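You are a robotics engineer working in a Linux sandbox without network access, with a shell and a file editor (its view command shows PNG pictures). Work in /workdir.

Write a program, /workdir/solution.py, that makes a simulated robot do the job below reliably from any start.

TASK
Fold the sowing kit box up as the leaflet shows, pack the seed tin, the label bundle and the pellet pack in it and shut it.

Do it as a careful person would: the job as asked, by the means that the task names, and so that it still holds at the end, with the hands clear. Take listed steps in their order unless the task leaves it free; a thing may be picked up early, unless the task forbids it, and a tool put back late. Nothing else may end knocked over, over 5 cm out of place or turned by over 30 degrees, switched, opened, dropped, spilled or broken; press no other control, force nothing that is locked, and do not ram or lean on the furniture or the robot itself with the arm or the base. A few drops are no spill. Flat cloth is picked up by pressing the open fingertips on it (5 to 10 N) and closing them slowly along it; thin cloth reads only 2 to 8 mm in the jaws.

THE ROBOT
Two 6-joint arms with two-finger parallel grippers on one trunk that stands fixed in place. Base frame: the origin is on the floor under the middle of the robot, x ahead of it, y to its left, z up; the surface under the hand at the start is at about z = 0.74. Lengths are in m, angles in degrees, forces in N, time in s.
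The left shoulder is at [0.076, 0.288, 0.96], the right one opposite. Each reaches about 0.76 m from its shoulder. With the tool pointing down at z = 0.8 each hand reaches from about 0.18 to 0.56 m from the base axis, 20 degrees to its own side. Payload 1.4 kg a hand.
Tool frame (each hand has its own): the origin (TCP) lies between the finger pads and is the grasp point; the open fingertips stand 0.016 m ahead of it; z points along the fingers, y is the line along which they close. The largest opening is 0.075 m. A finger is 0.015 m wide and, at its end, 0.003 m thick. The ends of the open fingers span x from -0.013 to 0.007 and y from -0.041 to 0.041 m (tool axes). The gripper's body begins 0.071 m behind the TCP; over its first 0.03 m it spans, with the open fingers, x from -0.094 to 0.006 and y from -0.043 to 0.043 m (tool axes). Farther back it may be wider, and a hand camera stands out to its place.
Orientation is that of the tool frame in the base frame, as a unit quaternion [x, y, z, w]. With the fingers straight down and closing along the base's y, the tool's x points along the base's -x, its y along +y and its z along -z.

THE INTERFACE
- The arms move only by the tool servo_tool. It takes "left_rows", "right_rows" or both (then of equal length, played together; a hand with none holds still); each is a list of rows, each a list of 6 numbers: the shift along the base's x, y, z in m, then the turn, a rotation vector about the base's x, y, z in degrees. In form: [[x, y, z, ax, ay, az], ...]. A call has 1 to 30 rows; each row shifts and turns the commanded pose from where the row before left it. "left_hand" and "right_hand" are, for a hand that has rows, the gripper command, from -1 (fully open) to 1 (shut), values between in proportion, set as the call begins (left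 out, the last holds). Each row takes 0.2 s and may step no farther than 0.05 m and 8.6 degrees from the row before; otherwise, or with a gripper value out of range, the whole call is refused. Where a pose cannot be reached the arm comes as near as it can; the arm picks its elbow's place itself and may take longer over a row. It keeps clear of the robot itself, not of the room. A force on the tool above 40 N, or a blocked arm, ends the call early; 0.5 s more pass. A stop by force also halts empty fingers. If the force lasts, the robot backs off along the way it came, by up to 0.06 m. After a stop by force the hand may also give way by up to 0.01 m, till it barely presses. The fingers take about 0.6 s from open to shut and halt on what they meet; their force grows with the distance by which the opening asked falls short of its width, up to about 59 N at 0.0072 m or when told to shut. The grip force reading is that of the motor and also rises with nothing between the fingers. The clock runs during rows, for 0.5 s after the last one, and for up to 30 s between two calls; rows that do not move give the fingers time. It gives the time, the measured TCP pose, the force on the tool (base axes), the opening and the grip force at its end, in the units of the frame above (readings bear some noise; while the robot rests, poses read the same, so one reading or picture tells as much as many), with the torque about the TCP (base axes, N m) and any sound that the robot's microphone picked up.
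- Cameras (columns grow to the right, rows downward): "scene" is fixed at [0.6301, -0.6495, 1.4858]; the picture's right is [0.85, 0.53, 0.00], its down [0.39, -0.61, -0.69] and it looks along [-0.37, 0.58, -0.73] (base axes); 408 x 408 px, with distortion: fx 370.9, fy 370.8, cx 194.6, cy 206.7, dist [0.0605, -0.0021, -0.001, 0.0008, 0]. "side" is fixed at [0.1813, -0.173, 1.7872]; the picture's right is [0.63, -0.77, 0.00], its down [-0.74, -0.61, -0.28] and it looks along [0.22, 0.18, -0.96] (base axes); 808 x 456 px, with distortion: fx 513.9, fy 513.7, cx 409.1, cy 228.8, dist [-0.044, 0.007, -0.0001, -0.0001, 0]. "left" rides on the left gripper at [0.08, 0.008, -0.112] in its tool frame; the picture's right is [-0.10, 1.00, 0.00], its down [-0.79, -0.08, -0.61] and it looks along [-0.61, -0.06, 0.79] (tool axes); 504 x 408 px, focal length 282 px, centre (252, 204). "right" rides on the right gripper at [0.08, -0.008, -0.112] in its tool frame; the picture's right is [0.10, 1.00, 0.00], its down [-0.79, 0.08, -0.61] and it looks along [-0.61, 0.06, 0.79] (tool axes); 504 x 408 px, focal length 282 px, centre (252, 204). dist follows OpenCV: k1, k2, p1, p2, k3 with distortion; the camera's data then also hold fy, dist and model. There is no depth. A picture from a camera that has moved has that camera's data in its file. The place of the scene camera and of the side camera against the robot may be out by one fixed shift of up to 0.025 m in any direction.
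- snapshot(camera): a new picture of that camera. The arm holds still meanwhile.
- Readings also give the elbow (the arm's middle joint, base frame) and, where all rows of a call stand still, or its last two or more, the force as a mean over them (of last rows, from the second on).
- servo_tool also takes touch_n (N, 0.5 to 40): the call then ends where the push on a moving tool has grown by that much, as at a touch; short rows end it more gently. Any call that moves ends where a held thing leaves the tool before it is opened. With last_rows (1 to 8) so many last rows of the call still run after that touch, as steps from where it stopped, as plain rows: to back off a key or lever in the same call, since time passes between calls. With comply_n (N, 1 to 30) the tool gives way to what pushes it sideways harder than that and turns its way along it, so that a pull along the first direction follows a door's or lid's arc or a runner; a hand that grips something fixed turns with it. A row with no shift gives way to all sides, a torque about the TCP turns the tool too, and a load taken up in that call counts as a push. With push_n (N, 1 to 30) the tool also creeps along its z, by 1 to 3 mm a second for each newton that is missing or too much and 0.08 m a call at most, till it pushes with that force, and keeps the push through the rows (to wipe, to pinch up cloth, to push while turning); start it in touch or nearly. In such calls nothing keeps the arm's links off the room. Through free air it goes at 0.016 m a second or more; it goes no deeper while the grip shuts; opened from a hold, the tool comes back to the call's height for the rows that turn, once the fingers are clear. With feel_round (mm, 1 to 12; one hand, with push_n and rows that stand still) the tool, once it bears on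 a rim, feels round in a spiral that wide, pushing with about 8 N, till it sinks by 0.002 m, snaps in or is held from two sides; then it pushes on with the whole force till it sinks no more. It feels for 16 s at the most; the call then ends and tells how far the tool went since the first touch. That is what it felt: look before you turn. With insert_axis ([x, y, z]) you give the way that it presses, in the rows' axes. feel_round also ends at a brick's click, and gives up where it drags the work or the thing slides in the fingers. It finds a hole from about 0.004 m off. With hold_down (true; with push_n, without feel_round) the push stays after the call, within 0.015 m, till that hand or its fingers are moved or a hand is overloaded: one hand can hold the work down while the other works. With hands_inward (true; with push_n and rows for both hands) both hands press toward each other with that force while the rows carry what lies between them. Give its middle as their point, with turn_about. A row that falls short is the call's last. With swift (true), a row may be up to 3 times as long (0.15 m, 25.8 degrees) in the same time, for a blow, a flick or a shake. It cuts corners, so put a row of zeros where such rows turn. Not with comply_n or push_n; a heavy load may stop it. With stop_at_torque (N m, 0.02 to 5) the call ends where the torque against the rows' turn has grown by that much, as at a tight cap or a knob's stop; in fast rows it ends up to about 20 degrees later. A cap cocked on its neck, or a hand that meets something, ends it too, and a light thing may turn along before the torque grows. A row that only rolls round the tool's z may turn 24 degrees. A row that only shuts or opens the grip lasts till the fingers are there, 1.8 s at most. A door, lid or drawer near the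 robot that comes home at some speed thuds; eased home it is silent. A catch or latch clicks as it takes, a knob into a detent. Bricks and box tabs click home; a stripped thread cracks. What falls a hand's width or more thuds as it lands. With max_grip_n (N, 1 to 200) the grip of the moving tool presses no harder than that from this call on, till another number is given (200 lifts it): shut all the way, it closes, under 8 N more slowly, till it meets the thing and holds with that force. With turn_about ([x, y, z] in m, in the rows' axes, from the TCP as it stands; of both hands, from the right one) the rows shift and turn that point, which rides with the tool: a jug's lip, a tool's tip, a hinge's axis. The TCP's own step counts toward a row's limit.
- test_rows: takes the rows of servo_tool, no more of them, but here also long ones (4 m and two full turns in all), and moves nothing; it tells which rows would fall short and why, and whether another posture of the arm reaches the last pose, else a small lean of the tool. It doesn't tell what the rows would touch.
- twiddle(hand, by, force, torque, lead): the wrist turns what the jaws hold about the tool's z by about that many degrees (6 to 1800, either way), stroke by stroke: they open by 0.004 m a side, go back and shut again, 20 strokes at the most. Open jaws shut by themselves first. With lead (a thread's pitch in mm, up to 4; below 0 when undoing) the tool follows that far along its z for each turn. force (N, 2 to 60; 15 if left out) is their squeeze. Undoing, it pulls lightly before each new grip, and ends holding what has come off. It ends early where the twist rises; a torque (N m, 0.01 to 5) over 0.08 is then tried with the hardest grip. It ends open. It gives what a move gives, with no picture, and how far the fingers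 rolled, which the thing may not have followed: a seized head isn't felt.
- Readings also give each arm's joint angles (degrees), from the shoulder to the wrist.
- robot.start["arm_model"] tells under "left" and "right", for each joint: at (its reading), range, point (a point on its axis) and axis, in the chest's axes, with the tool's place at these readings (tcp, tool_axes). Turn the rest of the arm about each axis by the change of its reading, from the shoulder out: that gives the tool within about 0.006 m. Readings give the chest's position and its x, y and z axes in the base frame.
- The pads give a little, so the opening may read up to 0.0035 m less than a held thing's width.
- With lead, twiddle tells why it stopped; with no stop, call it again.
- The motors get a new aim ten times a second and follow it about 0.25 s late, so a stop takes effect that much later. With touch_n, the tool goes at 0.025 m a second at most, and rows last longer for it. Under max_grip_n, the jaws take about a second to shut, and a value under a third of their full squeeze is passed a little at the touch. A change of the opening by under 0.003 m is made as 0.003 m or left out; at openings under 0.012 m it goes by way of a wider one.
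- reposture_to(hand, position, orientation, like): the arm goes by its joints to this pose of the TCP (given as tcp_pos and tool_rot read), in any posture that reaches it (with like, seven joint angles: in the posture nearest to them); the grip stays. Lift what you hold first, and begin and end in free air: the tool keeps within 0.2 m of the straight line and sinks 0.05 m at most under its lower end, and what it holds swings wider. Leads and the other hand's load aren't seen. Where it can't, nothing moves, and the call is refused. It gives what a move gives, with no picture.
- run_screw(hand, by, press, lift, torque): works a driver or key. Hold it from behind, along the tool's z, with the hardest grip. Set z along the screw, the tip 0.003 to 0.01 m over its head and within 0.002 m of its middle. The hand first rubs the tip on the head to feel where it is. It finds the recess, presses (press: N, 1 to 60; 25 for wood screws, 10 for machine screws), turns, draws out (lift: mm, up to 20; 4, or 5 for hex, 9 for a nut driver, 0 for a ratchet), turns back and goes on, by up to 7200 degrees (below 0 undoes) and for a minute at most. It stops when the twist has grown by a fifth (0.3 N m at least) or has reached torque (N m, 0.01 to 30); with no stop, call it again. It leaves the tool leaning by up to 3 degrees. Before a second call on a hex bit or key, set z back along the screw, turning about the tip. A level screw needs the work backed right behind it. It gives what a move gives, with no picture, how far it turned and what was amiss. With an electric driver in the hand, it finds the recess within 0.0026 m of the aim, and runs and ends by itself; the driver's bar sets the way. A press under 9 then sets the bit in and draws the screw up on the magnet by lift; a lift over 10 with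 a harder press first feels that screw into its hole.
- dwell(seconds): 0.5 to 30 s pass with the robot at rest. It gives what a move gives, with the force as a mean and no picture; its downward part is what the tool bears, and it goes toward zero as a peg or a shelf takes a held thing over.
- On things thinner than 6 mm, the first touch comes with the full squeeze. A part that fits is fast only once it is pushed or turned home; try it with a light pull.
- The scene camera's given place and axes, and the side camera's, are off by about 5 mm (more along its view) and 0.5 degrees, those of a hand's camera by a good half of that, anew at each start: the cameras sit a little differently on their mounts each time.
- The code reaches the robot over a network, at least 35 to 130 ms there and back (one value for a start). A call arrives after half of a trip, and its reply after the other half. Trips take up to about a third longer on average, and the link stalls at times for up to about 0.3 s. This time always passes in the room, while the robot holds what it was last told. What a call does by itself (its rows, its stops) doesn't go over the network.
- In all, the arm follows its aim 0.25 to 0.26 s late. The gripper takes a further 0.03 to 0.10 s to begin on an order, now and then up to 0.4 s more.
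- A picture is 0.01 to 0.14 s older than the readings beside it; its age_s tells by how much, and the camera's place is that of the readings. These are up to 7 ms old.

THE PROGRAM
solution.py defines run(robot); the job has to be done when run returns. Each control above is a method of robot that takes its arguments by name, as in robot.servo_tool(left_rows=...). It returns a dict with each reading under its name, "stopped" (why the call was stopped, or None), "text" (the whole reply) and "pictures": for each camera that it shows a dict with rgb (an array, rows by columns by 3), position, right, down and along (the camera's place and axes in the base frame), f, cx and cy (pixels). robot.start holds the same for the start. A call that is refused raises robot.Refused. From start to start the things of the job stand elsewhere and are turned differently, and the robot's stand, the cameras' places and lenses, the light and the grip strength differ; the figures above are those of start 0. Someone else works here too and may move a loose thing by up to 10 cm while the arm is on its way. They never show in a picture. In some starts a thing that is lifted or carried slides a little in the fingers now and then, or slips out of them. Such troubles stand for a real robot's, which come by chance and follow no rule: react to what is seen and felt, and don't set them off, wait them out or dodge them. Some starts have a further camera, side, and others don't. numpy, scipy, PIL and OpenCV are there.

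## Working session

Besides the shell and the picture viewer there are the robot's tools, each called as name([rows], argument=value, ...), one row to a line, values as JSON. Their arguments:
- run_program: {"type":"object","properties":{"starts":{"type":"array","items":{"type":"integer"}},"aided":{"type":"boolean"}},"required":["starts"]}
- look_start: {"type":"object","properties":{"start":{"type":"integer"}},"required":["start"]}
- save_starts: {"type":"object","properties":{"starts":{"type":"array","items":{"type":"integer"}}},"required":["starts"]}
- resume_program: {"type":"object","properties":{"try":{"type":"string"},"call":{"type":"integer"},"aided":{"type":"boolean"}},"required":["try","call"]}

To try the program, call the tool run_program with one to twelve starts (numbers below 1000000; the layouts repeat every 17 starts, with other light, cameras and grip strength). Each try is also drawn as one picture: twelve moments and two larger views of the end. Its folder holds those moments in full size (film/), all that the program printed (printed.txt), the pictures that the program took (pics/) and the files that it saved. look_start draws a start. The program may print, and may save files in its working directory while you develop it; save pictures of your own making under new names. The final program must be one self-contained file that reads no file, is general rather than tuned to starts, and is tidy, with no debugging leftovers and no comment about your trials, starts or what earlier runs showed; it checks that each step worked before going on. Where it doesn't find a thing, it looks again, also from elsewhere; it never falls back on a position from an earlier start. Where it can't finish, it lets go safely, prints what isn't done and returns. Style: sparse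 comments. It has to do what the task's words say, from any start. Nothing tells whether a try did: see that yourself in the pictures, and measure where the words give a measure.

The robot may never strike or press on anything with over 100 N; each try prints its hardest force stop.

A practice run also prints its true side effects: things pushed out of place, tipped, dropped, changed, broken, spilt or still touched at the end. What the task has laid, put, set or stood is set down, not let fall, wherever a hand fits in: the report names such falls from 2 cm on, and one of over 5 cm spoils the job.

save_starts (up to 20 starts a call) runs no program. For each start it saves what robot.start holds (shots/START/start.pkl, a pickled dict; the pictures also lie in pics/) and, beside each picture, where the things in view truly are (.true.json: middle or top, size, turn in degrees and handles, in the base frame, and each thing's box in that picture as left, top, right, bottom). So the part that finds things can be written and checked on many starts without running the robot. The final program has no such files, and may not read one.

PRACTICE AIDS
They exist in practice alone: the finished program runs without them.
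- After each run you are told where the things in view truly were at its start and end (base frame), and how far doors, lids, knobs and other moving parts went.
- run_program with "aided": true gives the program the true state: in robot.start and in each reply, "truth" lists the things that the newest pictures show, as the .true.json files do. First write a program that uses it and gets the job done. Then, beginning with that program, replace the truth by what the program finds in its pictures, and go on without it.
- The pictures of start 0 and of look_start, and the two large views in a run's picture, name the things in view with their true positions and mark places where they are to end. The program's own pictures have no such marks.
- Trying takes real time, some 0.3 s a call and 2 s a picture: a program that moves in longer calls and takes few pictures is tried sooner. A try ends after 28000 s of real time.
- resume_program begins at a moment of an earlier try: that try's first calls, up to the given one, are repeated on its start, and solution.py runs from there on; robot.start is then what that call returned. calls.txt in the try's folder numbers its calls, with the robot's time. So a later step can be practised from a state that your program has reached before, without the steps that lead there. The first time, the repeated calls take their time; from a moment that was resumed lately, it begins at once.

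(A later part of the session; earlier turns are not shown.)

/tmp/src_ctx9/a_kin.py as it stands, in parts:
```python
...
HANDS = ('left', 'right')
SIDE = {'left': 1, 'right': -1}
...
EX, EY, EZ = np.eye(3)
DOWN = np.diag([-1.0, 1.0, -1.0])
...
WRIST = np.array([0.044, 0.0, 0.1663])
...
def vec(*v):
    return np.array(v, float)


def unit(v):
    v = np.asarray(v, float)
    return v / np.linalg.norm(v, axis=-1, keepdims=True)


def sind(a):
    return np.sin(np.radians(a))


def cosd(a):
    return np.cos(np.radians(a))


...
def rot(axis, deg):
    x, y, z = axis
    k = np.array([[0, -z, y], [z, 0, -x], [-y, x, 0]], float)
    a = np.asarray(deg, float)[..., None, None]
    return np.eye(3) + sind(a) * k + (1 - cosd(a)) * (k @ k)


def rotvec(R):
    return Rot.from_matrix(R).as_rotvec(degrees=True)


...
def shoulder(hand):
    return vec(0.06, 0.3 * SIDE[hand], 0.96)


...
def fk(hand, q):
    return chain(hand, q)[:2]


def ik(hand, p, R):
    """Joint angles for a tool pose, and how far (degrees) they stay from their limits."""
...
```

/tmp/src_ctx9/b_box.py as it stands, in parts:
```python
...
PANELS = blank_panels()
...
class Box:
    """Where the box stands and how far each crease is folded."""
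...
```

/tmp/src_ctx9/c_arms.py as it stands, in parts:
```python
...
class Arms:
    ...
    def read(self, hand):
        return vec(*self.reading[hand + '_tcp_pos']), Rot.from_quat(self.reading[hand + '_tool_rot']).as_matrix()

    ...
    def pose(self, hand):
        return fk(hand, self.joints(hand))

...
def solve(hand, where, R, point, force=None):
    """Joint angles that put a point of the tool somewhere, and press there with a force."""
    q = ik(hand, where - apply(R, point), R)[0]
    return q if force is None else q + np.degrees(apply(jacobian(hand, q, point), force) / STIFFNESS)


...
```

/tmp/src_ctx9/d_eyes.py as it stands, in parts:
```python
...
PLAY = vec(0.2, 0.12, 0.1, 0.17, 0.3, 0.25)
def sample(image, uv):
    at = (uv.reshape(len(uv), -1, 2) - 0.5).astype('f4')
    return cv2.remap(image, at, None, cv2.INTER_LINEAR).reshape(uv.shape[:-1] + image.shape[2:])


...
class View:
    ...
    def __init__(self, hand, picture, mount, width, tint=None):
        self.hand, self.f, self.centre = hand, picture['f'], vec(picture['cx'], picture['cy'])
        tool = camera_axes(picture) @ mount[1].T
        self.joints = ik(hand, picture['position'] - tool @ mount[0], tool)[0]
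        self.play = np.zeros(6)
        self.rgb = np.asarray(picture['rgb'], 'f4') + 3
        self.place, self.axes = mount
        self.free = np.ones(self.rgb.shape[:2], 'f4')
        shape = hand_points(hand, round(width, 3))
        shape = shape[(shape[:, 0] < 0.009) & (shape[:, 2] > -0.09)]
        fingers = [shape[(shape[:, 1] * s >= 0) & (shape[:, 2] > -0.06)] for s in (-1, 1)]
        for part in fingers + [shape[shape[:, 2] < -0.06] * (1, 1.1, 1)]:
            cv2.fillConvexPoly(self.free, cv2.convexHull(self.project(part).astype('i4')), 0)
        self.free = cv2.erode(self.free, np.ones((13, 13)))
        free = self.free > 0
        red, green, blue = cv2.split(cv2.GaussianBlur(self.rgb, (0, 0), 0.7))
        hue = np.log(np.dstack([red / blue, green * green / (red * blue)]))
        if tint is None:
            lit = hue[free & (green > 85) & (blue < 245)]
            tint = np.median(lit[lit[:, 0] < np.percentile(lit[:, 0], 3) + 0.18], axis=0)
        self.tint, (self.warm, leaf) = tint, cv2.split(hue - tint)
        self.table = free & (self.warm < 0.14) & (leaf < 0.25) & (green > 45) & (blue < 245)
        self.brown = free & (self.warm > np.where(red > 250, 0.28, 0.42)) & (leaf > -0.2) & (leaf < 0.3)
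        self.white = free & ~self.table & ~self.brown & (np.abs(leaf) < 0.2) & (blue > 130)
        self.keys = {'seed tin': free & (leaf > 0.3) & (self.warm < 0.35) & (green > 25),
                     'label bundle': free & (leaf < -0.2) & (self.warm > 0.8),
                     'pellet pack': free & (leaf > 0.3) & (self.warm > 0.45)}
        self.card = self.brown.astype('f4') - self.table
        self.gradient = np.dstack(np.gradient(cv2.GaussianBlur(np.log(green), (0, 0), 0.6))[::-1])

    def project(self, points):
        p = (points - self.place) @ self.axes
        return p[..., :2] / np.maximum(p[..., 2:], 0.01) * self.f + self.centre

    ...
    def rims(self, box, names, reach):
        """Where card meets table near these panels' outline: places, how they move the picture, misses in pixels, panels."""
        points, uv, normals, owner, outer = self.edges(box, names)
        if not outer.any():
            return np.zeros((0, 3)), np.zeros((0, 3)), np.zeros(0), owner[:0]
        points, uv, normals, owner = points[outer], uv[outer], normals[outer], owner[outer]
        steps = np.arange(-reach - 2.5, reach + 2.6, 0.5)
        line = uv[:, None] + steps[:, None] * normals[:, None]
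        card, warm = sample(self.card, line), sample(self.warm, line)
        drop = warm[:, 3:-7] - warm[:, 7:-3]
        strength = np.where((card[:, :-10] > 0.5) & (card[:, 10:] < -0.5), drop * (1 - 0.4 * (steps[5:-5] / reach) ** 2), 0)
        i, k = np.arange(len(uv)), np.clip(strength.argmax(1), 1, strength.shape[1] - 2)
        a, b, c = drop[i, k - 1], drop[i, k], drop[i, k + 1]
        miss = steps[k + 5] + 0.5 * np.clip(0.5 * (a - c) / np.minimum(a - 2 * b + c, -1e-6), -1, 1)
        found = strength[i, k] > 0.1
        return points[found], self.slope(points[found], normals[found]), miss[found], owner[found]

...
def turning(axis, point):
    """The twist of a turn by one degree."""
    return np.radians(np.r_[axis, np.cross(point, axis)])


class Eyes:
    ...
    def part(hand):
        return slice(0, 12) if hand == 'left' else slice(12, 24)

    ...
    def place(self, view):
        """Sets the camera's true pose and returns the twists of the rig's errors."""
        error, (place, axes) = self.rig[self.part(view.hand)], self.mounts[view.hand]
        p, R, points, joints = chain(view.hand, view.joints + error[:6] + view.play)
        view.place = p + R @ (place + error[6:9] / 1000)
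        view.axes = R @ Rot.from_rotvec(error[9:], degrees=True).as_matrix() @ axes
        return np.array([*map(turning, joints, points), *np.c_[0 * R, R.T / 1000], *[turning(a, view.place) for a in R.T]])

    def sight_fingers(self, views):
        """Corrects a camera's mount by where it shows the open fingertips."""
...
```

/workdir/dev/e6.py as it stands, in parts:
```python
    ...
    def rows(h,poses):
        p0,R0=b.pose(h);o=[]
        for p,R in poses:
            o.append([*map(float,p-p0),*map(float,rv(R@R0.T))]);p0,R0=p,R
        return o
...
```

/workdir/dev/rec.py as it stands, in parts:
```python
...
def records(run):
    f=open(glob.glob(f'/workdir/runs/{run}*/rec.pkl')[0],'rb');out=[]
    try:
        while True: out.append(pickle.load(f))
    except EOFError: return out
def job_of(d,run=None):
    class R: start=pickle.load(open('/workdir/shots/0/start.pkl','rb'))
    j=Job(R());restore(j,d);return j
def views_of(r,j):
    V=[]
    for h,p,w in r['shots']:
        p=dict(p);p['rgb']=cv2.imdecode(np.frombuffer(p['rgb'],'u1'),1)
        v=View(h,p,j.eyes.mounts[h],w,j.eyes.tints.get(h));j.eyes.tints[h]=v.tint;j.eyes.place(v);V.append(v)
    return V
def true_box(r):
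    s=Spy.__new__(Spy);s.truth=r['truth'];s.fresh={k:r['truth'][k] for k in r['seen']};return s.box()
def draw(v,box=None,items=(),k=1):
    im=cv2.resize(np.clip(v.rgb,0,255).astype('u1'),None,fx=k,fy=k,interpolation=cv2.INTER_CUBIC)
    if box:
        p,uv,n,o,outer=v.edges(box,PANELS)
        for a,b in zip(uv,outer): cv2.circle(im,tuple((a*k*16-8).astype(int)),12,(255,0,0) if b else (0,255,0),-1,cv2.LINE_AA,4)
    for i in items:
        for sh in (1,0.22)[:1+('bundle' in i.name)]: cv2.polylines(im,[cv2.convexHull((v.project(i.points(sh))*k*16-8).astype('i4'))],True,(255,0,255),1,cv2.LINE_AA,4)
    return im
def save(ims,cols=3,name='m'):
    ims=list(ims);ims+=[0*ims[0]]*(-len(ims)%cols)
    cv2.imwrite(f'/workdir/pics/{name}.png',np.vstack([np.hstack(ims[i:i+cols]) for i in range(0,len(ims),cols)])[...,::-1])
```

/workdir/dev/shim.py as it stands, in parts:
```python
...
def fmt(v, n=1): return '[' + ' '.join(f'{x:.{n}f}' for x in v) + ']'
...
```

```bash
cd /workdir && cat > dev/c2.py <<'P'
from rec import *
np.set_printoptions(precision=2,suppress=True,linewidth=200)
def truefit(run,spread=np.tile([3,4,4,4,3,3,3,3,3,.35,.35,.35],2)):
    R=[r for r in records(run) if r['kind'] in('survey','calibrate')]
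    j=job_of(R[-1]['after']);e=j.eyes
    sets=[(true_box(r),views_of(r,j)) for r in R]
    V=[(k,v) for k,(T,vs) in enumerate(sets) for v in vs]
    e.certainty=np.diag(spread**-2.0);rig0=e.rig.copy();e.rig=np.zeros(24)
    for h in HANDS: e.sight_fingers([v for v in sets[0][1] if v.hand==h][:2])
    prior=np.diag(np.r_[np.ones(24),np.tile(PLAY,len(V)),[0.0006,0.0006,0.15]*len(sets)]**-2.0);prior[:24,:24]=e.certainty
    known=e.rig.copy();x=np.r_[rig0-known,np.zeros(len(prior)-24)];n=24+6*len(V)
    for reach in (32,24,24,16,12,6,4,3,2,2):
        e.rig=known+x[:24];rows=[];ms=[]
        for i,(k,v) in enumerate(V):
            T=sets[k][0];d=x[n+3*k:n+3*k+3];B=Box(T.x+d[0],T.y+d[1],T.yaw+d[2],T.angles)
            v.play=x[24+6*i:30+6*i];tw=e.place(v);pts,sl,miss,_=v.rims(B,PANELS,reach)
            M=np.c_[np.cross(pts,sl),sl];J=np.zeros((len(miss),len(x)))
            J[:,:24][:,e.part(v.hand)]=-M@tw.T;J[:,24+6*i:30+6*i]=-M@tw[:6].T
            J[:,n+3*k:n+3*k+3]=np.c_[sl[:,:2],M@turning(EZ,vec(B.x,B.y,0))];rows.append(J);ms.append(miss)
        J,miss,st=np.vstack(rows),np.concatenate(ms),np.zeros(len(x))
        for sc in np.geomspace(reach,max(reach/6,.6),5):
            w=1/(1+((miss-J@st)/sc)**2)/max(sc,.8)**2;H=J.T@(J*w[:,None])+prior;st=np.linalg.solve(H,J.T@(w*miss)-prior@x)
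        x+=st
    e.rig=known+x[:24];sd=np.sqrt(np.diag(np.linalg.inv(H)))
    return j,V,x[24:n].reshape(-1,6),x[n:],sd[:24],miss
if __name__=='__main__':
  for run in sys.argv[1:]:
    j,V,play,d,sd,miss=truefit(run);print(run,len(miss),np.median(abs(miss)).round(3),'play rms',play.std(0),'d',d*([1e3,1e3,1]*(len(d)//3)))
    for h in HANDS:
        r=j.eyes.rig[j.eyes.part(h)];print(' ',h,fmt(r),'sd',fmt(sd[j.eyes.part(h)][:6]))
        o=''
        for p in ((0.25,0.3,0.95),(0.4,0.3,0.9),(0.33,0.1,0.95),(0.3,0,0.75),(0.45,0,0.75),(0.5,0.3,0.75)):
            q=ik(h,vec(p[0],p[1]*SIDE[h],p[2]),DOWN)[0];o+=' '+fmt((fk(h,q+r[:6])[0]-fk(h,q)[0])*1e3,0)
        print('    ',o)
P
python dev/c2.py 059_start13 059_start0 059_start16
```

```text
059_start13 1424 0.234 play rms [0.17 0.18 0.08 0.08 0.26 0.12] d [ 2.74 -0.91  0.15  0.87  0.19 -0.12]
  left [0.4 -1.5 1.5 -3.1 -1.4 1.1 -0.2 0.2 -0.3 0.3 -0.3 0.0] sd [0.1 0.3 0.4 0.3 0.2 0.3]
      [6 -3 -3] [7 -2 1] [5 -6 2] [5 -8 5] [9 -8 6] [10 -2 4]
  right [-0.0 -0.6 0.8 -0.9 0.6 0.1 2.0 -1.8 -0.8 -0.3 0.5 0.3] sd [0.1 0.3 0.4 0.3 0.2 0.3]
      [0 2 -2] [0 2 -1] [-1 2 -0] [-1 1 1] [1 3 1] [1 2 1]
059_start0 1697 0.229 play rms [0.16 0.12 0.05 0.23 0.27 0.1 ] d [ 0.45 -0.19  0.15 -0.32  0.26 -0.07]
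  left [-0.6 0.0 -0.1 -0.2 1.5 -2.7 -1.0 -2.8 -0.0 -0.2 0.1 0.2] sd [0.1 0.2 0.3 0.3 0.1 0.3]
      [1 4 0] [1 3 0] [1 2 -0] [1 2 -1] [1 1 -0] [1 2 0]
  right [-0.7 3.3 -0.3 -1.2 -1.1 0.1 6.3 5.6 -16.8 0.2 -0.2 1.7] sd [0.1 0.3 0.4 0.3 0.2 0.3]
      [5 -6 -10] [2 -8 -18] [9 -4 -18] [2 -10 -21] [0 -12 -27] [-6 -9 -24]
059_start16 757 0.17 play rms [0.07 0.03 0.02 0.07 0.19 0.05] d [-0.49  0.16 -0.05]
  left [0.2 0.3 0.1 0.6 -0.3 -1.7 2.1 -1.5 -0.2 0.1 0.3 -0.0] sd [0.2 0.4 0.6 0.4 0.2 0.4]
      [-3 1 -1] [-4 1 -2] [-3 3 -2] [-3 5 -2] [-3 4 -2] [-4 2 -2]
  right [-0.3 1.1 -1.2 1.9 -1.1 1.6 1.6 -2.9 -1.4 0.3 0.8 0.1] sd [0.3 0.3 0.5 0.4 0.3 0.4]
      [-3 -5 2] [-3 -6 -0] [0 -7 -1] [1 -8 -3] [-2 -9 -4] [-5 -7 -3]
```

```bash
cd /workdir && cat > dev/c3.py <<'P'
from rec import *
np.set_printoptions(precision=2,suppress=True,linewidth=200)
def harvest(run):
    """Rim measurements per view against the true box, as information on the camera pose."""
    R=[r for r in records(run) if r['kind'] in('survey','calibrate')]
    j=job_of(R[-1]['after']);out=[]
    for r in R:
        T=true_box(r)
        for v in views_of(r,j):
            for reach in (24,12,6,4,3,2,2):
                pts,sl,miss,_=v.rims(T,PANELS,reach)
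                if len(miss)<20: break
                J=-np.c_[np.radians(np.cross(pts-v.place,sl)),sl/1000];st=np.zeros(6)
                for sc in np.geomspace(reach,max(reach/6,.6),5):
                    w=1/(1+((miss-J@st)/sc)**2);H=J.T@(J*w[:,None])+np.diag([1e-2]*3+[1e-3]*3);st=np.linalg.solve(H,J.T@(w*miss))
                v.axes=Rot.from_rotvec(st[:3],degrees=True).as_matrix()@v.axes;v.place=v.place+st[3:]/1000
            if len(miss)>=50: out.append(dict(hand=v.hand,q=v.joints,place=v.place,axes=v.axes,H=H,n=len(miss),kind=r['kind'],T=(T.x,T.y,T.yaw)))
    return j.eyes.mounts,out
if __name__=='__main__':
  from scipy.optimize import least_squares
  for run in sys.argv[1:]:
    mounts,D=harvest(run)
    for h in HANDS:
        d=[x for x in D if x['hand']==h];pl,ax=mounts[h]
        for alpha in (1,0):
            def res(x):
                o=[x[:6]/5,x[6:9]/3,x[9:12]/.35,x[12:15]/(0.01 if alpha else 4)]
                for i,v in enumerate(d):
                    play=x[15+6*i:21+6*i];p,R=fk(h,v['q']+x[:6]+play)
                    if not alpha: p=fk(h,v['q']+play)[0]+x[12:15]/1000
                    P=p+R@(pl+x[6:9]/1000);A=R@Rot.from_rotvec(x[9:12],degrees=True).as_matrix()@ax
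                    e=np.r_[rotvec(A@v['axes'].T),(P-v['place'])*1e3]
                    o+=[np.linalg.cholesky(v['H']/0.6**2).T@e,play/PLAY]
                return np.concatenate(o)
            s=least_squares(res,np.zeros(15+6*len(d)));x=s.x
            print(run,h,len(d),'alpha',alpha,f'chi2 {2*s.cost:.0f}',fmt(x[:6]),fmt(x[6:9]),fmt(x[9:12],2),fmt(x[12:15]),'play',fmt(x[15:].reshape(-1,6).std(0),2))
P
python dev/c3.py 059_start13 059_start0 059_start16
```

```text
059_start13 left 8 alpha 1 chi2 385 [0.1 -2.1 6.1 -7.7 -1.5 1.4] [-1.5 0.2 -18.0] [-0.09 0.04 -0.02] [-0.0 0.0 -0.0] play [0.37 0.46 0.19 0.29 0.06 0.40]
059_start13 left 8 alpha 0 chi2 238 [1.3 -1.3 -1.3 -1.3 -1.3 0.2] [-5.2 -3.7 -10.9] [-0.19 -0.03 0.06] [-2.8 -3.1 -8.2] play [0.20 0.35 0.15 0.20 0.19 0.30]
059_start13 right 7 alpha 1 chi2 61 [0.4 -1.2 2.6 -2.2 0.5 -0.5] [0.5 -3.7 -4.1] [-0.26 0.60 0.11] [0.0 -0.0 -0.0] play [0.11 0.18 0.05 0.14 0.25 0.18]
059_start13 right 7 alpha 0 chi2 38 [-1.0 -0.3 -0.3 -0.3 0.6 0.8] [0.3 -2.2 -5.6] [-0.15 0.62 0.04] [-3.3 2.1 -4.4] play [0.09 0.10 0.04 0.11 0.19 0.12]
059_start0 left 8 alpha 1 chi2 63 [-0.5 0.0 -0.1 -0.2 1.5 -2.7] [-1.0 -3.9 -0.3] [-0.29 0.14 0.13] [0.0 -0.0 0.0] play [0.13 0.13 0.06 0.16 0.26 0.16]
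059_start0 left 8 alpha 0 chi2 66 [-0.1 -0.1 -0.1 -0.1 1.5 -3.3] [-0.9 -1.2 -1.6] [-0.15 0.13 0.04] [0.6 -0.6 -1.8] play [0.13 0.16 0.07 0.16 0.24 0.13]
059_start0 right 7 alpha 1 chi2 38 [-0.0 0.7 -0.7 1.0 -1.6 -2.2] [-3.0 -2.1 2.1] [-0.00 0.30 0.08] [0.0 -0.0 0.0] play [0.12 0.07 0.04 0.13 0.12 0.22]
059_start0 right 7 alpha 0 chi2 39 [0.8 0.3 0.3 0.3 -1.7 -3.1] [-3.7 -0.5 0.3] [-0.03 0.40 0.03] [0.5 -4.5 -4.3] play [0.10 0.10 0.04 0.10 0.16 0.20]
059_start16 left 4 alpha 1 chi2 25 [0.3 0.6 -0.6 1.2 -0.4 -1.7] [3.0 0.3 1.9] [0.17 0.24 0.01] [-0.0 -0.0 0.0] play [0.10 0.06 0.03 0.14 0.12 0.03]
059_start16 left 4 alpha 0 chi2 24 [0.1 0.4 0.4 0.4 -0.6 -1.5] [3.9 1.0 0.7] [0.07 0.26 -0.00] [-0.5 1.4 -1.2] play [0.10 0.06 0.04 0.11 0.13 0.04]
059_start16 right 3 alpha 1 chi2 14 [-0.2 1.0 -0.7 1.6 -1.5 1.4] [1.2 -3.2 -2.0] [0.17 0.63 0.09] [-0.0 -0.0 0.0] play [0.07 0.04 0.01 0.11 0.13 0.08]
059_start16 right 3 alpha 0 chi2 17 [0.5 0.7 0.7 0.7 -1.7 0.8] [4.3 -6.2 -0.9] [-0.04 0.25 0.11] [0.6 -3.7 -1.1] play [0.05 0.09 0.03 0.04 0.11 0.11]
```

```bash
cd /workdir && python - <<'P'
import pickle,glob,numpy as np
for s in sorted(int(d.split('/')[1]) for d in glob.glob('shots/*/start.pkl')):
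    st=pickle.load(open(f'shots/{s}/start.pkl','rb'))
    print(s,*[{k:(np.round(v,3).tolist() if k!='model' else v) for k,v in st['pictures'][h].items() if k not in('rgb','position','right','down','along','age_s')} for h in('left','right')],st['pictures']['left']['rgb'].shape)
P
```

```text
0 {'f': 282.3, 'cx': 252.0, 'cy': 204.0} {'f': 282.3, 'cx': 252.0, 'cy': 204.0} (408, 504, 3)
1 {'f': 282.3, 'cx': 252.0, 'cy': 204.0} {'f': 282.3, 'cx': 252.0, 'cy': 204.0} (408, 504, 3)
2 {'f': 282.3, 'cx': 252.0, 'cy': 204.0} {'f': 282.3, 'cx': 252.0, 'cy': 204.0} (408, 504, 3)
3 {'f': 282.3, 'cx': 252.0, 'cy': 204.0} {'f': 282.3, 'cx': 252.0, 'cy': 204.0} (408, 504, 3)
4 {'f': 282.3, 'cx': 252.0, 'cy': 204.0} {'f': 282.3, 'cx': 252.0, 'cy': 204.0} (408, 504, 3)
5 {'f': 282.3, 'cx': 252.0, 'cy': 204.0} {'f': 282.3, 'cx': 252.0, 'cy': 204.0} (408, 504, 3)
6 {'f': 282.3, 'cx': 252.0, 'cy': 204.0} {'f': 282.3, 'cx': 252.0, 'cy': 204.0} (408, 504, 3)
7 {'f': 282.3, 'cx': 252.0, 'cy': 204.0} {'f': 282.3, 'cx': 252.0, 'cy': 204.0} (408, 504, 3)
8 {'f': 282.3, 'cx': 252.0, 'cy': 204.0} {'f': 282.3, 'cx': 252.0, 'cy': 204.0} (408, 504, 3)
9 {'f': 282.3, 'cx': 252.0, 'cy': 204.0} {'f': 282.3, 'cx': 252.0, 'cy': 204.0} (408, 504, 3)
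10 {'f': 282.3, 'cx': 252.0, 'cy': 204.0} {'f': 282.3, 'cx': 252.0, 'cy': 204.0} (408, 504, 3)
11 {'f': 282.3, 'cx': 252.0, 'cy': 204.0} {'f': 282.3, 'cx': 252.0, 'cy': 204.0} (408, 504, 3)
12 {'f': 282.3, 'cx': 252.0, 'cy': 204.0} {'f': 282.3, 'cx': 252.0, 'cy': 204.0} (408, 504, 3)
13 {'f': 282.3, 'cx': 252.0, 'cy': 204.0} {'f': 282.3, 'cx': 252.0, 'cy': 204.0} (408, 504, 3)
14 {'f': 282.3, 'cx': 252.0, 'cy': 204.0} {'f': 282.3, 'cx': 252.0, 'cy': 204.0} (408, 504, 3)
15 {'f': 282.3, 'cx': 252.0, 'cy': 204.0} {'f': 282.3, 'cx': 252.0, 'cy': 204.0} (408, 504, 3)
16 {'f': 282.3, 'cx': 252.0, 'cy': 204.0} {'f': 282.3, 'cx': 252.0, 'cy': 204.0} (408, 504, 3)
```

```bash
cd /workdir && cat > dev/c4.py <<'P'
from rec import *
R=[r for r in records('059_start13') if r['kind'] in('survey','calibrate')]
j=job_of(R[-1]['after']);ims=[]
print({k:(v['centre'],v.get('size'),v.get('yaw'),v.get('tilt')) for k,v in R[1]['truth'].items() if k=='sowing kit box'})
for r in R[1:]:
    T=true_box(r)
    for v in views_of(r,j)[:4]:
        for reach in (24,12,6,4,3,2,2):
            pts,sl,miss,_=v.rims(T,PANELS,reach)
            J=-np.c_[np.radians(np.cross(pts-v.place,sl)),sl/1000];st=np.zeros(6)
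            for sc in np.geomspace(reach,max(reach/6,.6),5):
                w=1/(1+((miss-J@st)/sc)**2);H=J.T@(J*w[:,None])+np.diag([1e-2]*3+[1e-3]*3);st=np.linalg.solve(H,J.T@(w*miss))
            v.axes=Rot.from_rotvec(st[:3],degrees=True).as_matrix()@v.axes;v.place=v.place+st[3:]/1000
        im=draw(v,None,k=1.4)
        uv=v.project(pts)
        for a,m,s in zip(uv,miss,sl):
            n=unit(v.project(pts[:1]*0+pts[0])*0+1)[0]
            cv2.circle(im,tuple((a*1.4).astype(int)),2,(255,0,0) if m>0.4 else (0,0,255) if m<-0.4 else (0,255,0),-1)
        ims.append(im)
save(ims,2)
P
python dev/c4.py
```

```text
{'sowing kit box': ([0.422, -0.027, 0.742], [0.163, 0.153, 0.003], 3.0, 0)}
```

View /workdir/pics/m.png

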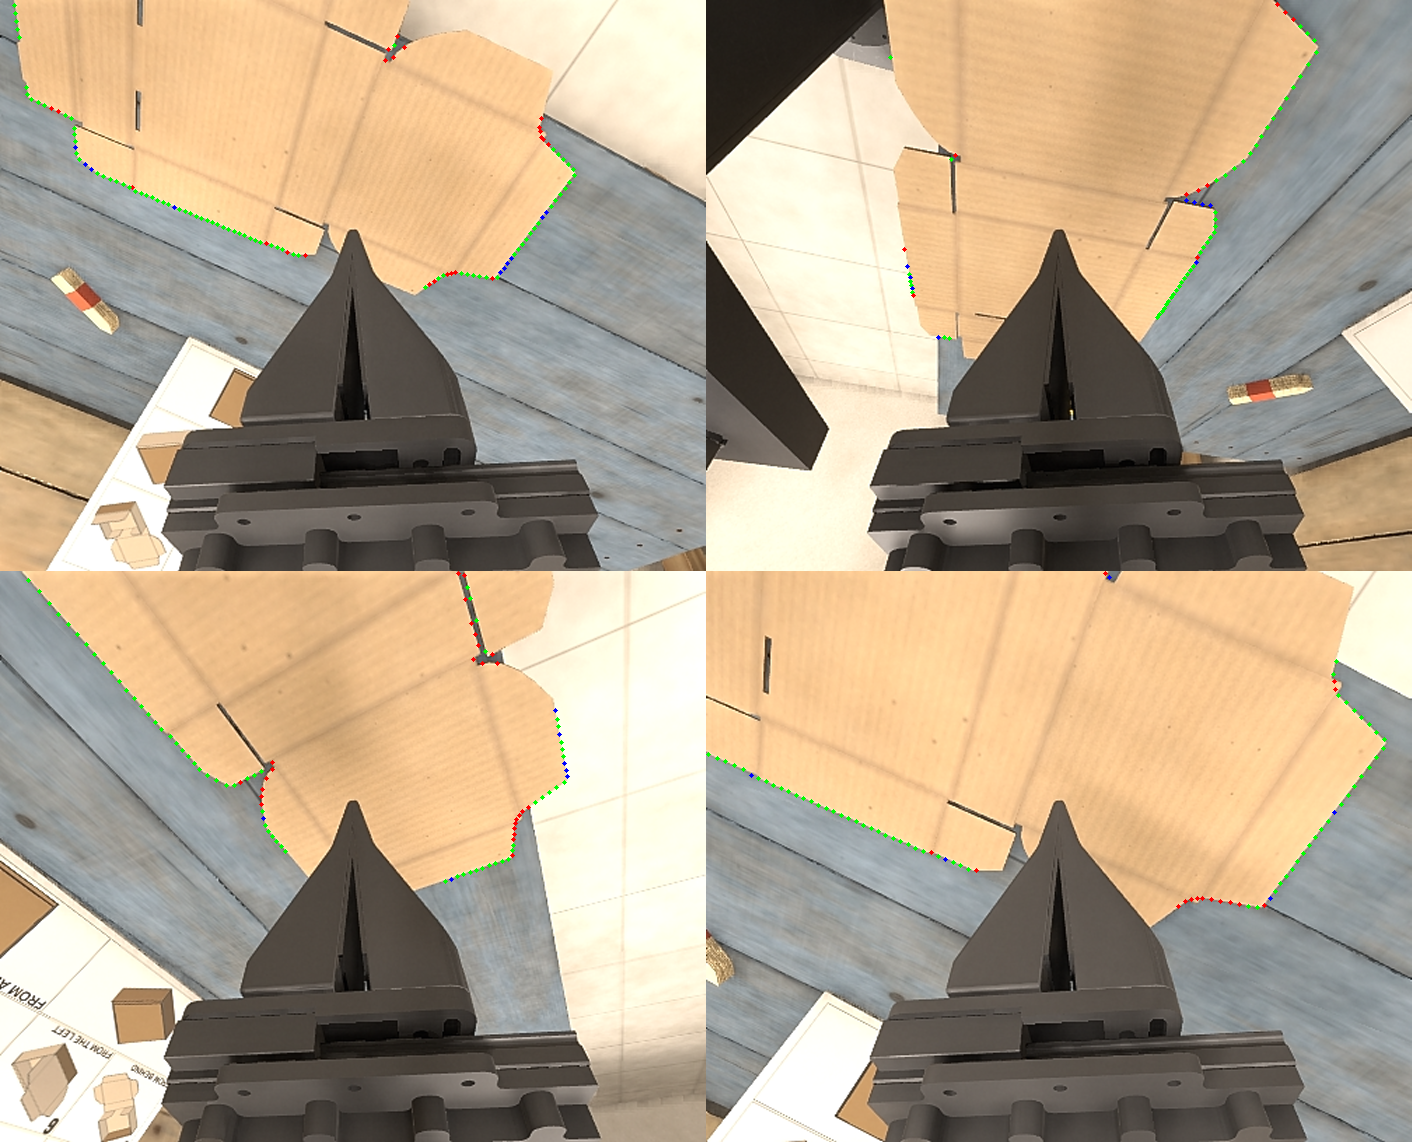

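```bash
cd /workdir && python - <<'P'
import re
s=open('src/d_eyes.py').read()
s=s.replace("""        card, warm = sample(self.card, line), sample(self.warm, line)
        drop = warm[:, 3:-7] - warm[:, 7:-3]
        strength = np.where((card[:, :-10] > 0.5) & (card[:, 10:] < -0.5), drop""","""        card, warm = sample(self.sides, line), sample(self.warm, line)
        drop = warm[:, 3:-7] - warm[:, 7:-3]
        strength = np.where((card[:, :-10] > 0.5) & (card[:, 10:] < -0.5), drop""")
s=s.replace("""        self.card = self.brown.astype('f4') - self.table
""","""        self.card = self.brown.astype('f4') - self.table
        self.sides = self.card - self.white
""")
open('src/d_eyes.py','w').write(s)
P
cat dev/plan.py | head -12
cat > dev/c5.py <<'P'
from rec import *
from scipy.optimize import least_squares
np.set_printoptions(precision=2,suppress=True,linewidth=200)
def harvest(run):
    R=[r for r in records(run) if r['kind'] in('survey','calibrate')]
    j=job_of(R[-1]['after']);out=[]
    for k,r in enumerate(R):
        T=true_box(r)
        for v in views_of(r,j):
            for reach in (24,12,6,4,3,2,2):
                pts,sl,miss,own=v.rims(T,PANELS,reach)
                if len(miss)<20: break
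                J=-np.c_[np.radians(np.cross(pts-v.place,sl)),sl/1000];st=np.zeros(6)
                for sc in np.geomspace(reach,max(reach/6,.6),5):
                    w=1/(1+((miss-J@st)/sc)**2);H=J.T@(J*w[:,None])+np.diag([1e-2]*3+[1e-3]*3);st=np.linalg.solve(H,J.T@(w*miss))
                v.axes=Rot.from_rotvec(st[:3],degrees=True).as_matrix()@v.axes;v.place=v.place+st[3:]/1000
            pts,sl,miss,own=v.rims(T,PANELS,2)
            if len(miss)<40: continue
            n=unit((sl@v.axes)[:,:2]);d=((v.project(pts)-v.centre)*n).sum(1)+miss
            out.append(dict(hand=v.hand,q=v.joints,pts=pts,n=n,d=d,k=k,T=T,own=own,f=v.f,sl=sl))
    return j.eyes.mounts,out
def model(h,mount,x,v,play,alpha):
    pl,ax=mount;p,R=fk(h,v['q']+x[:6]+play)
    if not alpha: p=fk(h,v['q']+play)[0]+x[12:15]/1000
    P=p+R@(pl+x[6:9]/1000);A=R@Rot.from_rotvec(x[9:12],degrees=True).as_matrix()@ax
    c=(v['pts']-P)@A
    return (c[:,:2]/c[:,2:]*v['f']*(1+x[16]/100)*v['n']).sum(1)+x[15]-v['d']
if __name__=='__main__':
  for run in sys.argv[1:]:
    mounts,D=harvest(run)
    for h in HANDS:
        d=[x for x in D if x['hand']==h]
        for alpha,sb,sf in ((1,.001,.001),(0,.001,.001),(1,1,.001),(1,1,3),(0,1,3)):
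            def res(x):
                o=[x[:6]/5,x[6:9]/3,x[9:12]/.35,x[12:15]/(0.01 if alpha else 4),x[15:17]/(sb,sf)]
                for i,v in enumerate(d):
                    play=x[17+6*i:23+6*i];e=model(h,mounts[h],x,v,play,alpha)/0.6
                    o+=[np.sign(e)*np.sqrt(np.log1p(e*e)),play/PLAY]
                return np.concatenate(o)
            def res0(x):
                return np.concatenate([x[:6]/5,x[6:9]/3,x[9:12]/.35,x[12:15]/.1,x[15:]/.01]+[model(h,mounts[h],x,v,0,alpha)/3 for v in d])
            x0=least_squares(res0,np.zeros(17)).x
            s=least_squares(res,np.r_[x0,np.zeros(6*len(d))],max_nfev=25);x=s.x
            print(run[4:],h[0],len(d),sum(len(v['d']) for v in d),'a',alpha,f'chi2 {2*s.cost:.0f}',fmt(x[:6]),fmt(x[6:9]),fmt(x[9:12]),fmt(x[12:15]) if not alpha else '','bias,f',fmt(x[15:17],2),'play',fmt(x[17:].reshape(-1,6).std(0),2))
P
./mk 'pass' - ; python dev/c5.py 059_start13 059_start0
```

```text
"""Offline planning helpers: exec the sources with a fake robot."""
import glob,pickle,sys,time
import numpy as np
G={'__name__':'sol','MOCK':True,'STATE_BYTES':None}
src=''.join(open(f).read() for f in sorted(glob.glob('/workdir/src/*.py')))+open('/workdir/dev/shim.py').read()
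exec(compile(src,'src','exec'),G);globals().update({k:v for k,v in G.items() if not k.startswith('__')})
LOG=[]
G['say']=lambda *a:LOG.append(' '.join(map(str,a)))
class Planned(Exception): pass
def planner(box,leaflet=((0.616,-0.056),(0.530,0.362))):
    class R: start=pickle.load(open('/workdir/shots/0/start.pkl','rb'))
    job=Job(R());job.box=box;job.leaflet=Leaflet(vec(*leaflet[0],TABLE),vec(*leaflet[1],TABLE))
start13 l 8 916 a 1 chi2 628 [-0.0 -2.3 6.0 -7.4 -1.3 1.6] [-2.1 0.0 -16.5] [0.1 0.1 -0.0]  bias,f [-0.00 -0.00] play [0.31 0.38 0.16 0.23 0.13 0.32]
start13 l 8 916 a 0 chi2 479 [1.9 -1.3 -1.3 -1.3 -1.2 -0.5] [-5.1 -2.4 -9.5] [0.0 0.0 0.0] [-3.0 -3.6 -6.8] bias,f [0.00 -0.00] play [0.15 0.26 0.11 0.15 0.16 0.24]
start13 l 8 916 a 1 chi2 626 [-0.0 -2.2 5.9 -7.4 -1.3 1.5] [-2.5 -0.1 -16.1] [0.0 0.1 -0.0]  bias,f [-0.15 -0.00] play [0.30 0.37 0.16 0.22 0.14 0.33]
start13 l 8 916 a 1 chi2 582 [-0.1 -2.4 6.2 -7.6 -1.2 1.7] [-7.0 -0.2 -11.9] [0.1 0.3 -0.0]  bias,f [-0.05 -2.03] play [0.29 0.34 0.17 0.16 0.20 0.31]
start13 l 8 916 a 0 chi2 456 [1.9 -1.3 -1.3 -1.3 -1.1 -0.5] [-7.6 -2.3 -6.7] [0.1 0.1 0.0] [-2.8 -3.9 -6.7] bias,f [0.12 -1.30] play [0.14 0.23 0.11 0.12 0.17 0.24]
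start13 r 8 848 a 1 chi2 246 [0.3 -1.0 2.6 -2.3 0.6 -0.4] [1.2 -3.8 -5.6] [-0.3 0.5 0.1]  bias,f [-0.00 -0.00] play [0.12 0.16 0.05 0.10 0.25 0.15]
start13 r 8 848 a 0 chi2 230 [-0.8 -0.2 -0.2 -0.2 0.7 0.7] [0.8 -2.6 -5.8] [-0.3 0.6 0.0] [-3.2 2.5 -3.8] bias,f [0.00 -0.00] play [0.11 0.10 0.03 0.10 0.23 0.14]
start13 r 8 848 a 1 chi2 246 [0.3 -1.0 2.6 -2.3 0.6 -0.4] [1.1 -3.8 -5.5] [-0.3 0.5 0.1]  bias,f [-0.01 -0.00] play [0.12 0.16 0.05 0.10 0.25 0.15]
start13 r 8 848 a 1 chi2 246 [0.3 -1.0 2.6 -2.3 0.6 -0.4] [1.0 -3.8 -5.4] [-0.3 0.5 0.1]  bias,f [-0.01 -0.07] play [0.12 0.16 0.05 0.10 0.25 0.15]
start13 r 8 848 a 0 chi2 229 [-0.8 -0.2 -0.2 -0.2 0.7 0.7] [0.4 -2.5 -5.4] [-0.3 0.6 0.0] [-3.2 2.6 -4.0] bias,f [0.04 -0.28] play [0.12 0.10 0.03 0.09 0.23 0.14]
start0 l 8 932 a 1 chi2 320 [-0.5 0.0 -0.1 -0.1 1.5 -2.8] [-0.9 -3.6 -0.0] [-0.2 0.1 0.1]  bias,f [0.00 -0.00] play [0.12 0.12 0.05 0.15 0.25 0.15]
start0 l 8 932 a 0 chi2 324 [-0.2 -0.1 -0.1 -0.1 1.5 -3.2] [-0.8 -0.9 -1.6] [-0.1 0.1 0.0] [0.7 -0.6 -1.8] bias,f [0.00 -0.00] play [0.12 0.14 0.06 0.15 0.23 0.12]
start0 l 8 932 a 1 chi2 296 [-0.6 -0.0 -0.0 -0.2 1.5 -2.7] [-0.2 -3.6 -1.0] [-0.2 0.0 0.1]  bias,f [0.43 -0.00] play [0.10 0.13 0.05 0.16 0.26 0.14]
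start0 l 8 932 a 1 chi2 290 [-0.6 -0.1 0.1 -0.3 1.6 -2.7] [-1.8 -3.6 0.4] [-0.2 0.1 0.1]  bias,f [0.43 -0.70] play [0.10 0.13 0.06 0.13 0.25 0.14]
start0 l 8 932 a 0 chi2 286 [-0.5 -0.1 -0.1 -0.1 1.7 -3.0] [-2.0 -0.8 -0.8] [0.0 0.1 0.0] [0.3 -0.7 -2.1] bias,f [0.48 -0.83] play [0.11 0.13 0.06 0.13 0.23 0.12]
start0 r 7 740 a 1 chi2 180 [-0.0 0.7 -0.7 1.1 -1.6 -2.2] [-3.0 -2.1 2.2] [0.0 0.3 0.1]  bias,f [0.00 0.00] play [0.11 0.07 0.04 0.12 0.13 0.19]
start0 r 7 740 a 0 chi2 180 [0.9 0.3 0.3 0.3 -1.7 -3.2] [-3.6 -0.3 0.7] [-0.0 0.4 0.0] [0.5 -4.6 -4.0] bias,f [0.00 0.00] play [0.09 0.09 0.03 0.10 0.16 0.18]
start0 r 7 740 a 1 chi2 167 [0.0 0.5 -0.5 1.0 -1.6 -2.3] [-2.2 -2.1 2.1] [-0.0 0.2 0.1]  bias,f [0.38 0.00] play [0.11 0.09 0.04 0.16 0.13 0.19]
start0 r 7 740 a 1 chi2 165 [-0.0 0.4 -0.4 0.9 -1.6 -2.2] [-1.4 -2.2 1.3] [-0.0 0.2 0.1]  bias,f [0.37 0.45] play [0.11 0.08 0.04 0.17 0.14 0.19]
start0 r 7 740 a 0 chi2 163 [0.8 0.2 0.2 0.2 -1.7 -3.1] [-2.1 -0.4 -1.0] [-0.0 0.3 0.0] [-0.1 -5.0 -4.2] bias,f [0.40 0.39] play [0.10 0.10 0.03 0.14 0.17 0.17]
```

```bash
cd /workdir && cat > dev/c6.py <<'P'
from c5 import *
LINKS=((EZ, 0, (0.02, 0, 0)), (EY, 0, (0, 0, 0.264)), (EY, -90, (0.245, 0, 0.06)),(EY, -90, (0, 0, -0.074)), (EX, 0, (0, 0, 0)), (EZ, 0, DOWN @ WRIST))
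NAMES=dict(dq=(0,6),mp=(6,9),mr=(9,12),t=(12,15),bias=(15,16),f=(16,17),tilt=(17,19),ln=(19,22),gain=(22,28),sag=(28,31),alpha=(31,32))
def pose(h,q,x):
    q0=q;q=q+x[:6]+x[22:28]/100*(q-vec(0,25,80,75,0,0))
    q=q+np.r_[0,x[28]*sind(q[1]),x[29]*cosd(q[1]+q[2]-90),x[30]*sind(q[1]+q[2]+q[3]-180),0,0]
    p=shoulder(h)+x[12:15]/1000;R=Rot.from_rotvec(np.r_[x[17:19],0],degrees=True).as_matrix()
    for i,(a,z,l) in enumerate(LINKS):
        R=R@rot(a,q[i]+z);l=np.array(l,float)
        if i in(1,2,3): l=l+unit(l)*x[18+i]/1000
        p=p+R@l
    return p,R@DOWN
def model(h,mount,x,v,play):
    pl,ax=mount;p,R=pose(h,v['q']+play,x);p=p+x[31]*(fk(h,v['q']+play)[0]+x[12:15]/1000-p)
    P=p+R@(pl+x[6:9]/1000);A=R@Rot.from_rotvec(x[9:12],degrees=True).as_matrix()@ax
    c=(v['pts']-P)@A
    return (c[:,:2]/c[:,2:]*v['f']*(1+x[16]/100)*v['n']).sum(1)+x[15]-v['d']
def fit(h,mount,d,**free):
    sp=dict(dq=5,mp=2.5,mr=.35,bias=.5);sp.update(free)
    idx=np.concatenate([np.arange(*NAMES[k]) for k in sp]);S=np.concatenate([np.broadcast_to(sp[k],NAMES[k][1]-NAMES[k][0]) for k in sp]);n=len(idx)
    def full(y): x=np.zeros(32);x[idx]=y[:n];return x
    def res(y):
        o=[y[:n]/S];x=full(y)
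        for i,v in enumerate(d):
            play=y[n+6*i:n+6+6*i];e=model(h,mount,x,v,play)/0.6;o+=[np.sign(e)*np.sqrt(np.log1p(e*e)),play/PLAY]
        return np.concatenate(o)
    y=least_squares(lambda y:np.concatenate([y/S]+[model(h,mount,full(y),v,0)/3 for v in d]),np.zeros(n)).x
    s=least_squares(res,np.r_[y,np.zeros(6*len(d))],max_nfev=25);x=full(s.x)
    print(h[0],f'chi2 {2*s.cost:.0f}',*[k+fmt(x[slice(*NAMES[k])]) for k in sp if k not in('mr',)],'play',fmt(s.x[n:].reshape(-1,6).std(0),2));return x,s.x[n:].reshape(-1,6)
if __name__=='__main__':
  for run in sys.argv[1:]:
    mounts,D=harvest(run)
    for h in HANDS:
        d=[x for x in D if x['hand']==h]
        for free in (dict(t=20),dict(t=20,tilt=3),dict(ln=20),dict(gain=5),dict(sag=5),dict(t=20,alpha=2),dict(t=20,tilt=3,ln=10,gain=3,sag=3)): fit(h,mounts[h],d,**free)
P
python dev/c6.py 059_start13
```

```text
l chi2 319 dq[1.2 0.3 -0.7 -3.7 -1.4 0.3] mp[-2.5 -2.5 -0.6] bias[0.2] t[-20.3 -0.7 1.2] play [0.09 0.04 0.01 0.09 0.27 0.14]
l chi2 311 dq[1.2 1.1 -0.5 -3.8 -1.7 0.4] mp[-2.5 -2.5 -0.9] bias[0.3] t[-19.8 0.2 0.5] tilt[-0.0 -1.0] play [0.10 0.05 0.01 0.07 0.12 0.16]
l chi2 475 dq[0.2 2.0 -4.2 -1.8 -1.4 1.4] mp[-2.9 -2.4 -10.6] bias[0.1] ln[4.6 -26.4 17.1] play [0.15 0.24 0.10 0.15 0.24 0.30]
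l chi2 425 dq[0.3 -3.3 5.8 -6.4 -1.4 1.6] mp[-3.4 -1.2 -9.4] bias[0.1] gain[1.3 6.4 1.9 2.8 -1.1 -0.3] play [0.15 0.13 0.07 0.19 0.12 0.39]
l chi2 418 dq[0.0 -4.8 4.2 -7.1 -1.3 1.6] mp[-4.2 -1.5 -10.6] bias[0.1] sag[3.9 2.3 -2.0] play [0.15 0.13 0.07 0.17 0.21 0.31]
l chi2 318 dq[1.2 0.0 -0.3 -3.9 -1.4 0.4] mp[-2.4 -2.4 -0.3] bias[0.2] t[-21.0 -0.3 1.7] alpha[-0.1] play [0.10 0.04 0.01 0.08 0.28 0.14]
l chi2 305 dq[0.9 0.6 1.3 -5.3 -1.7 0.5] mp[-2.6 -2.1 -0.4] bias[0.3] t[-20.8 1.3 1.9] tilt[-0.0 -1.2] ln[5.9 3.1 1.3] gain[-0.9 0.6 -1.4 -0.6 -0.7 0.1] sag[-0.5 0.6 -0.1] play [0.06 0.04 0.01 0.04 0.08 0.11]
r chi2 215 dq[-1.1 -0.1 -1.5 0.9 0.8 1.0] mp[0.9 -1.2 -3.2] bias[0.1] t[-8.4 5.2 -8.7] play [0.10 0.10 0.03 0.08 0.21 0.16]
r chi2 207 dq[-0.7 0.0 -1.0 0.5 1.6 0.5] mp[0.9 -1.5 -3.5] bias[0.1] t[-5.5 1.1 -8.6] tilt[-0.5 -0.8] play [0.08 0.09 0.02 0.09 0.13 0.15]
r chi2 245 dq[0.3 -0.5 2.8 -3.0 0.6 -0.3] mp[1.0 -3.8 -4.1] bias[-0.0] ln[1.4 -2.5 -4.9] play [0.11 0.14 0.05 0.11 0.25 0.16]
r chi2 238 dq[0.5 -1.0 2.3 -2.0 0.6 -0.3] mp[1.5 -3.6 -5.0] bias[0.0] gain[-0.4 1.3 0.8 0.6 -1.4 -0.1] play [0.13 0.14 0.04 0.10 0.15 0.14]
r chi2 239 dq[0.3 -1.4 2.0 -2.1 0.6 -0.3] mp[1.0 -3.3 -4.6] bias[0.0] sag[0.7 0.4 -0.9] play [0.11 0.15 0.05 0.07 0.24 0.17]
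r chi2 211 dq[-0.9 -0.1 -0.8 0.1 0.7 0.7] mp[1.3 -0.8 -2.0] bias[0.1] t[-12.4 5.3 -8.3] alpha[-1.0] play [0.11 0.11 0.04 0.09 0.19 0.16]
r chi2 192 dq[-0.7 0.0 0.0 -1.1 1.7 0.8] mp[1.5 -1.4 -1.8] bias[0.2] t[-10.0 0.4 -4.7] tilt[-0.2 -1.4] ln[3.9 5.1 0.4] gain[-0.9 0.2 -1.3 -0.6 -0.9 0.1] sag[-0.0 1.3 -1.0] play [0.06 0.03 0.02 0.06 0.07 0.11]
```

```bash
cd /workdir && cat > dev/c7.py <<'P'
from c6 import *
for run in sys.argv[1:]:
    mounts,D=harvest(run);print(run)
    for h in HANDS:
        d=[x for x in D if x['hand']==h]
        for free in (dict(t=20,tilt=1.5,dq=(1.5,.7,.7,3,3,3)),):
            x,play=fit(h,mounts[h],d,**free);o=''
            for p in ((0.25,0.3,0.95),(0.4,0.3,0.85),(0.33,0.1,0.95),(0.3,0,0.75),(0.45,0,0.75),(0.5,0.3,0.75)):
                q=ik(h,vec(p[0],p[1]*SIDE[h],p[2]),DOWN)[0];o+=' '+fmt((pose(h,q,x)[0]-fk(h,q)[0])*1e3,0)
            print('    ',o)
P
python dev/c7.py 059_start13 059_start0 059_start16; python - <<'P'
import pickle
for s in (0,13,16):
    st=pickle.load(open(f'/workdir/shots/{s}/start.pkl','rb'));print(s,st['chest position'],st['chest axes'],st['left_tcp_pos'],st['right_tcp_pos'])
P
```

```text
059_start13
l chi2 315 dq[1.1 0.7 -0.3 -3.9 -1.7 0.4] mp[-2.6 -2.4 -1.4] bias[0.3] t[-19.1 0.4 0.3] tilt[0.1 -0.7] play [0.08 0.05 0.01 0.07 0.13 0.15]
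      [-1 -1 -1] [-1 2 -1] [-3 -8 -1] [-3 -9 -1] [-1 -4 -1] [-1 4 -0]
r chi2 209 dq[-0.6 -0.1 -0.3 -0.0 1.6 0.4] mp[0.9 -1.8 -4.0] bias[0.1] t[-4.8 1.1 -7.6] tilt[-0.5 -0.8] play [0.08 0.09 0.02 0.09 0.13 0.14]
      [-3 3 -3] [-1 1 -1] [-4 2 -3] [-0 1 -4] [0 -0 -2] [0 -1 1]
059_start0
l chi2 279 dq[-0.3 0.7 -0.5 0.4 1.1 -2.9] mp[-0.5 -3.8 -1.3] bias[0.5] t[-1.0 -0.4 -4.6] tilt[0.1 -1.1] play [0.08 0.08 0.04 0.13 0.10 0.13]
      [-0 4 -1] [1 3 0] [0 3 -2] [3 3 -3] [2 4 -1] [2 3 1]
r chi2 157 dq[0.2 0.4 -0.9 1.8 -1.1 -2.5] mp[-3.0 -1.7 -1.1] bias[0.5] t[2.0 -1.4 -8.9] tilt[-0.2 -0.7] play [0.11 0.08 0.02 0.10 0.08 0.18]
      [-1 -2 -3] [0 -2 -3] [0 -3 -4] [4 -4 -6] [1 -4 -4] [1 -2 -2]
059_start16
l chi2 68 dq[0.3 -0.0 -0.2 1.7 -0.5 -1.5] mp[2.3 -1.1 -0.2] bias[0.7] t[4.7 -0.5 -1.1] tilt[0.1 -0.2] play [0.06 0.02 0.01 0.05 0.02 0.05]
      [-1 0 2] [-1 1 2] [-0 4 2] [2 5 1] [1 5 2] [-0 2 3]
r chi2 106 dq[0.1 0.1 -0.1 2.1 -0.6 1.2] mp[1.3 -4.0 -2.1] bias[0.3] t[6.8 -1.0 -2.0] tilt[-0.5 -0.6] play [0.06 0.02 0.02 0.06 0.08 0.12]
      [-1 -3 2] [-0 -4 3] [0 -7 -0] [4 -11 -2] [2 -9 -0] [0 -5 4]
0 [0.0, -0.0, 0.96] [[1.0, -0.0002, 0.0], [0.0002, 1.0, 0.0], [0.0, 0.0, 1.0]] [0.3247, 0.0769, 0.952] [0.3039, -0.2516, 1.0062]
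13 [-0.0001, 0.0001, 0.9601] [[1.0, -0.0002, 0.0], [0.0002, 1.0, 0.0], [0.0, 0.0, 1.0]] [0.3055, 0.1299, 0.9544] [0.3516, -0.1779, 0.9519]
16 [0.0, -0.0001, 0.9601] [[1.0, -0.0002, 0.0], [0.0002, 1.0, 0.0], [0.0, 0.0, 1.0]] [0.312, 0.1164, 0.9531] [0.3583, -0.1664, 0.9523]
```

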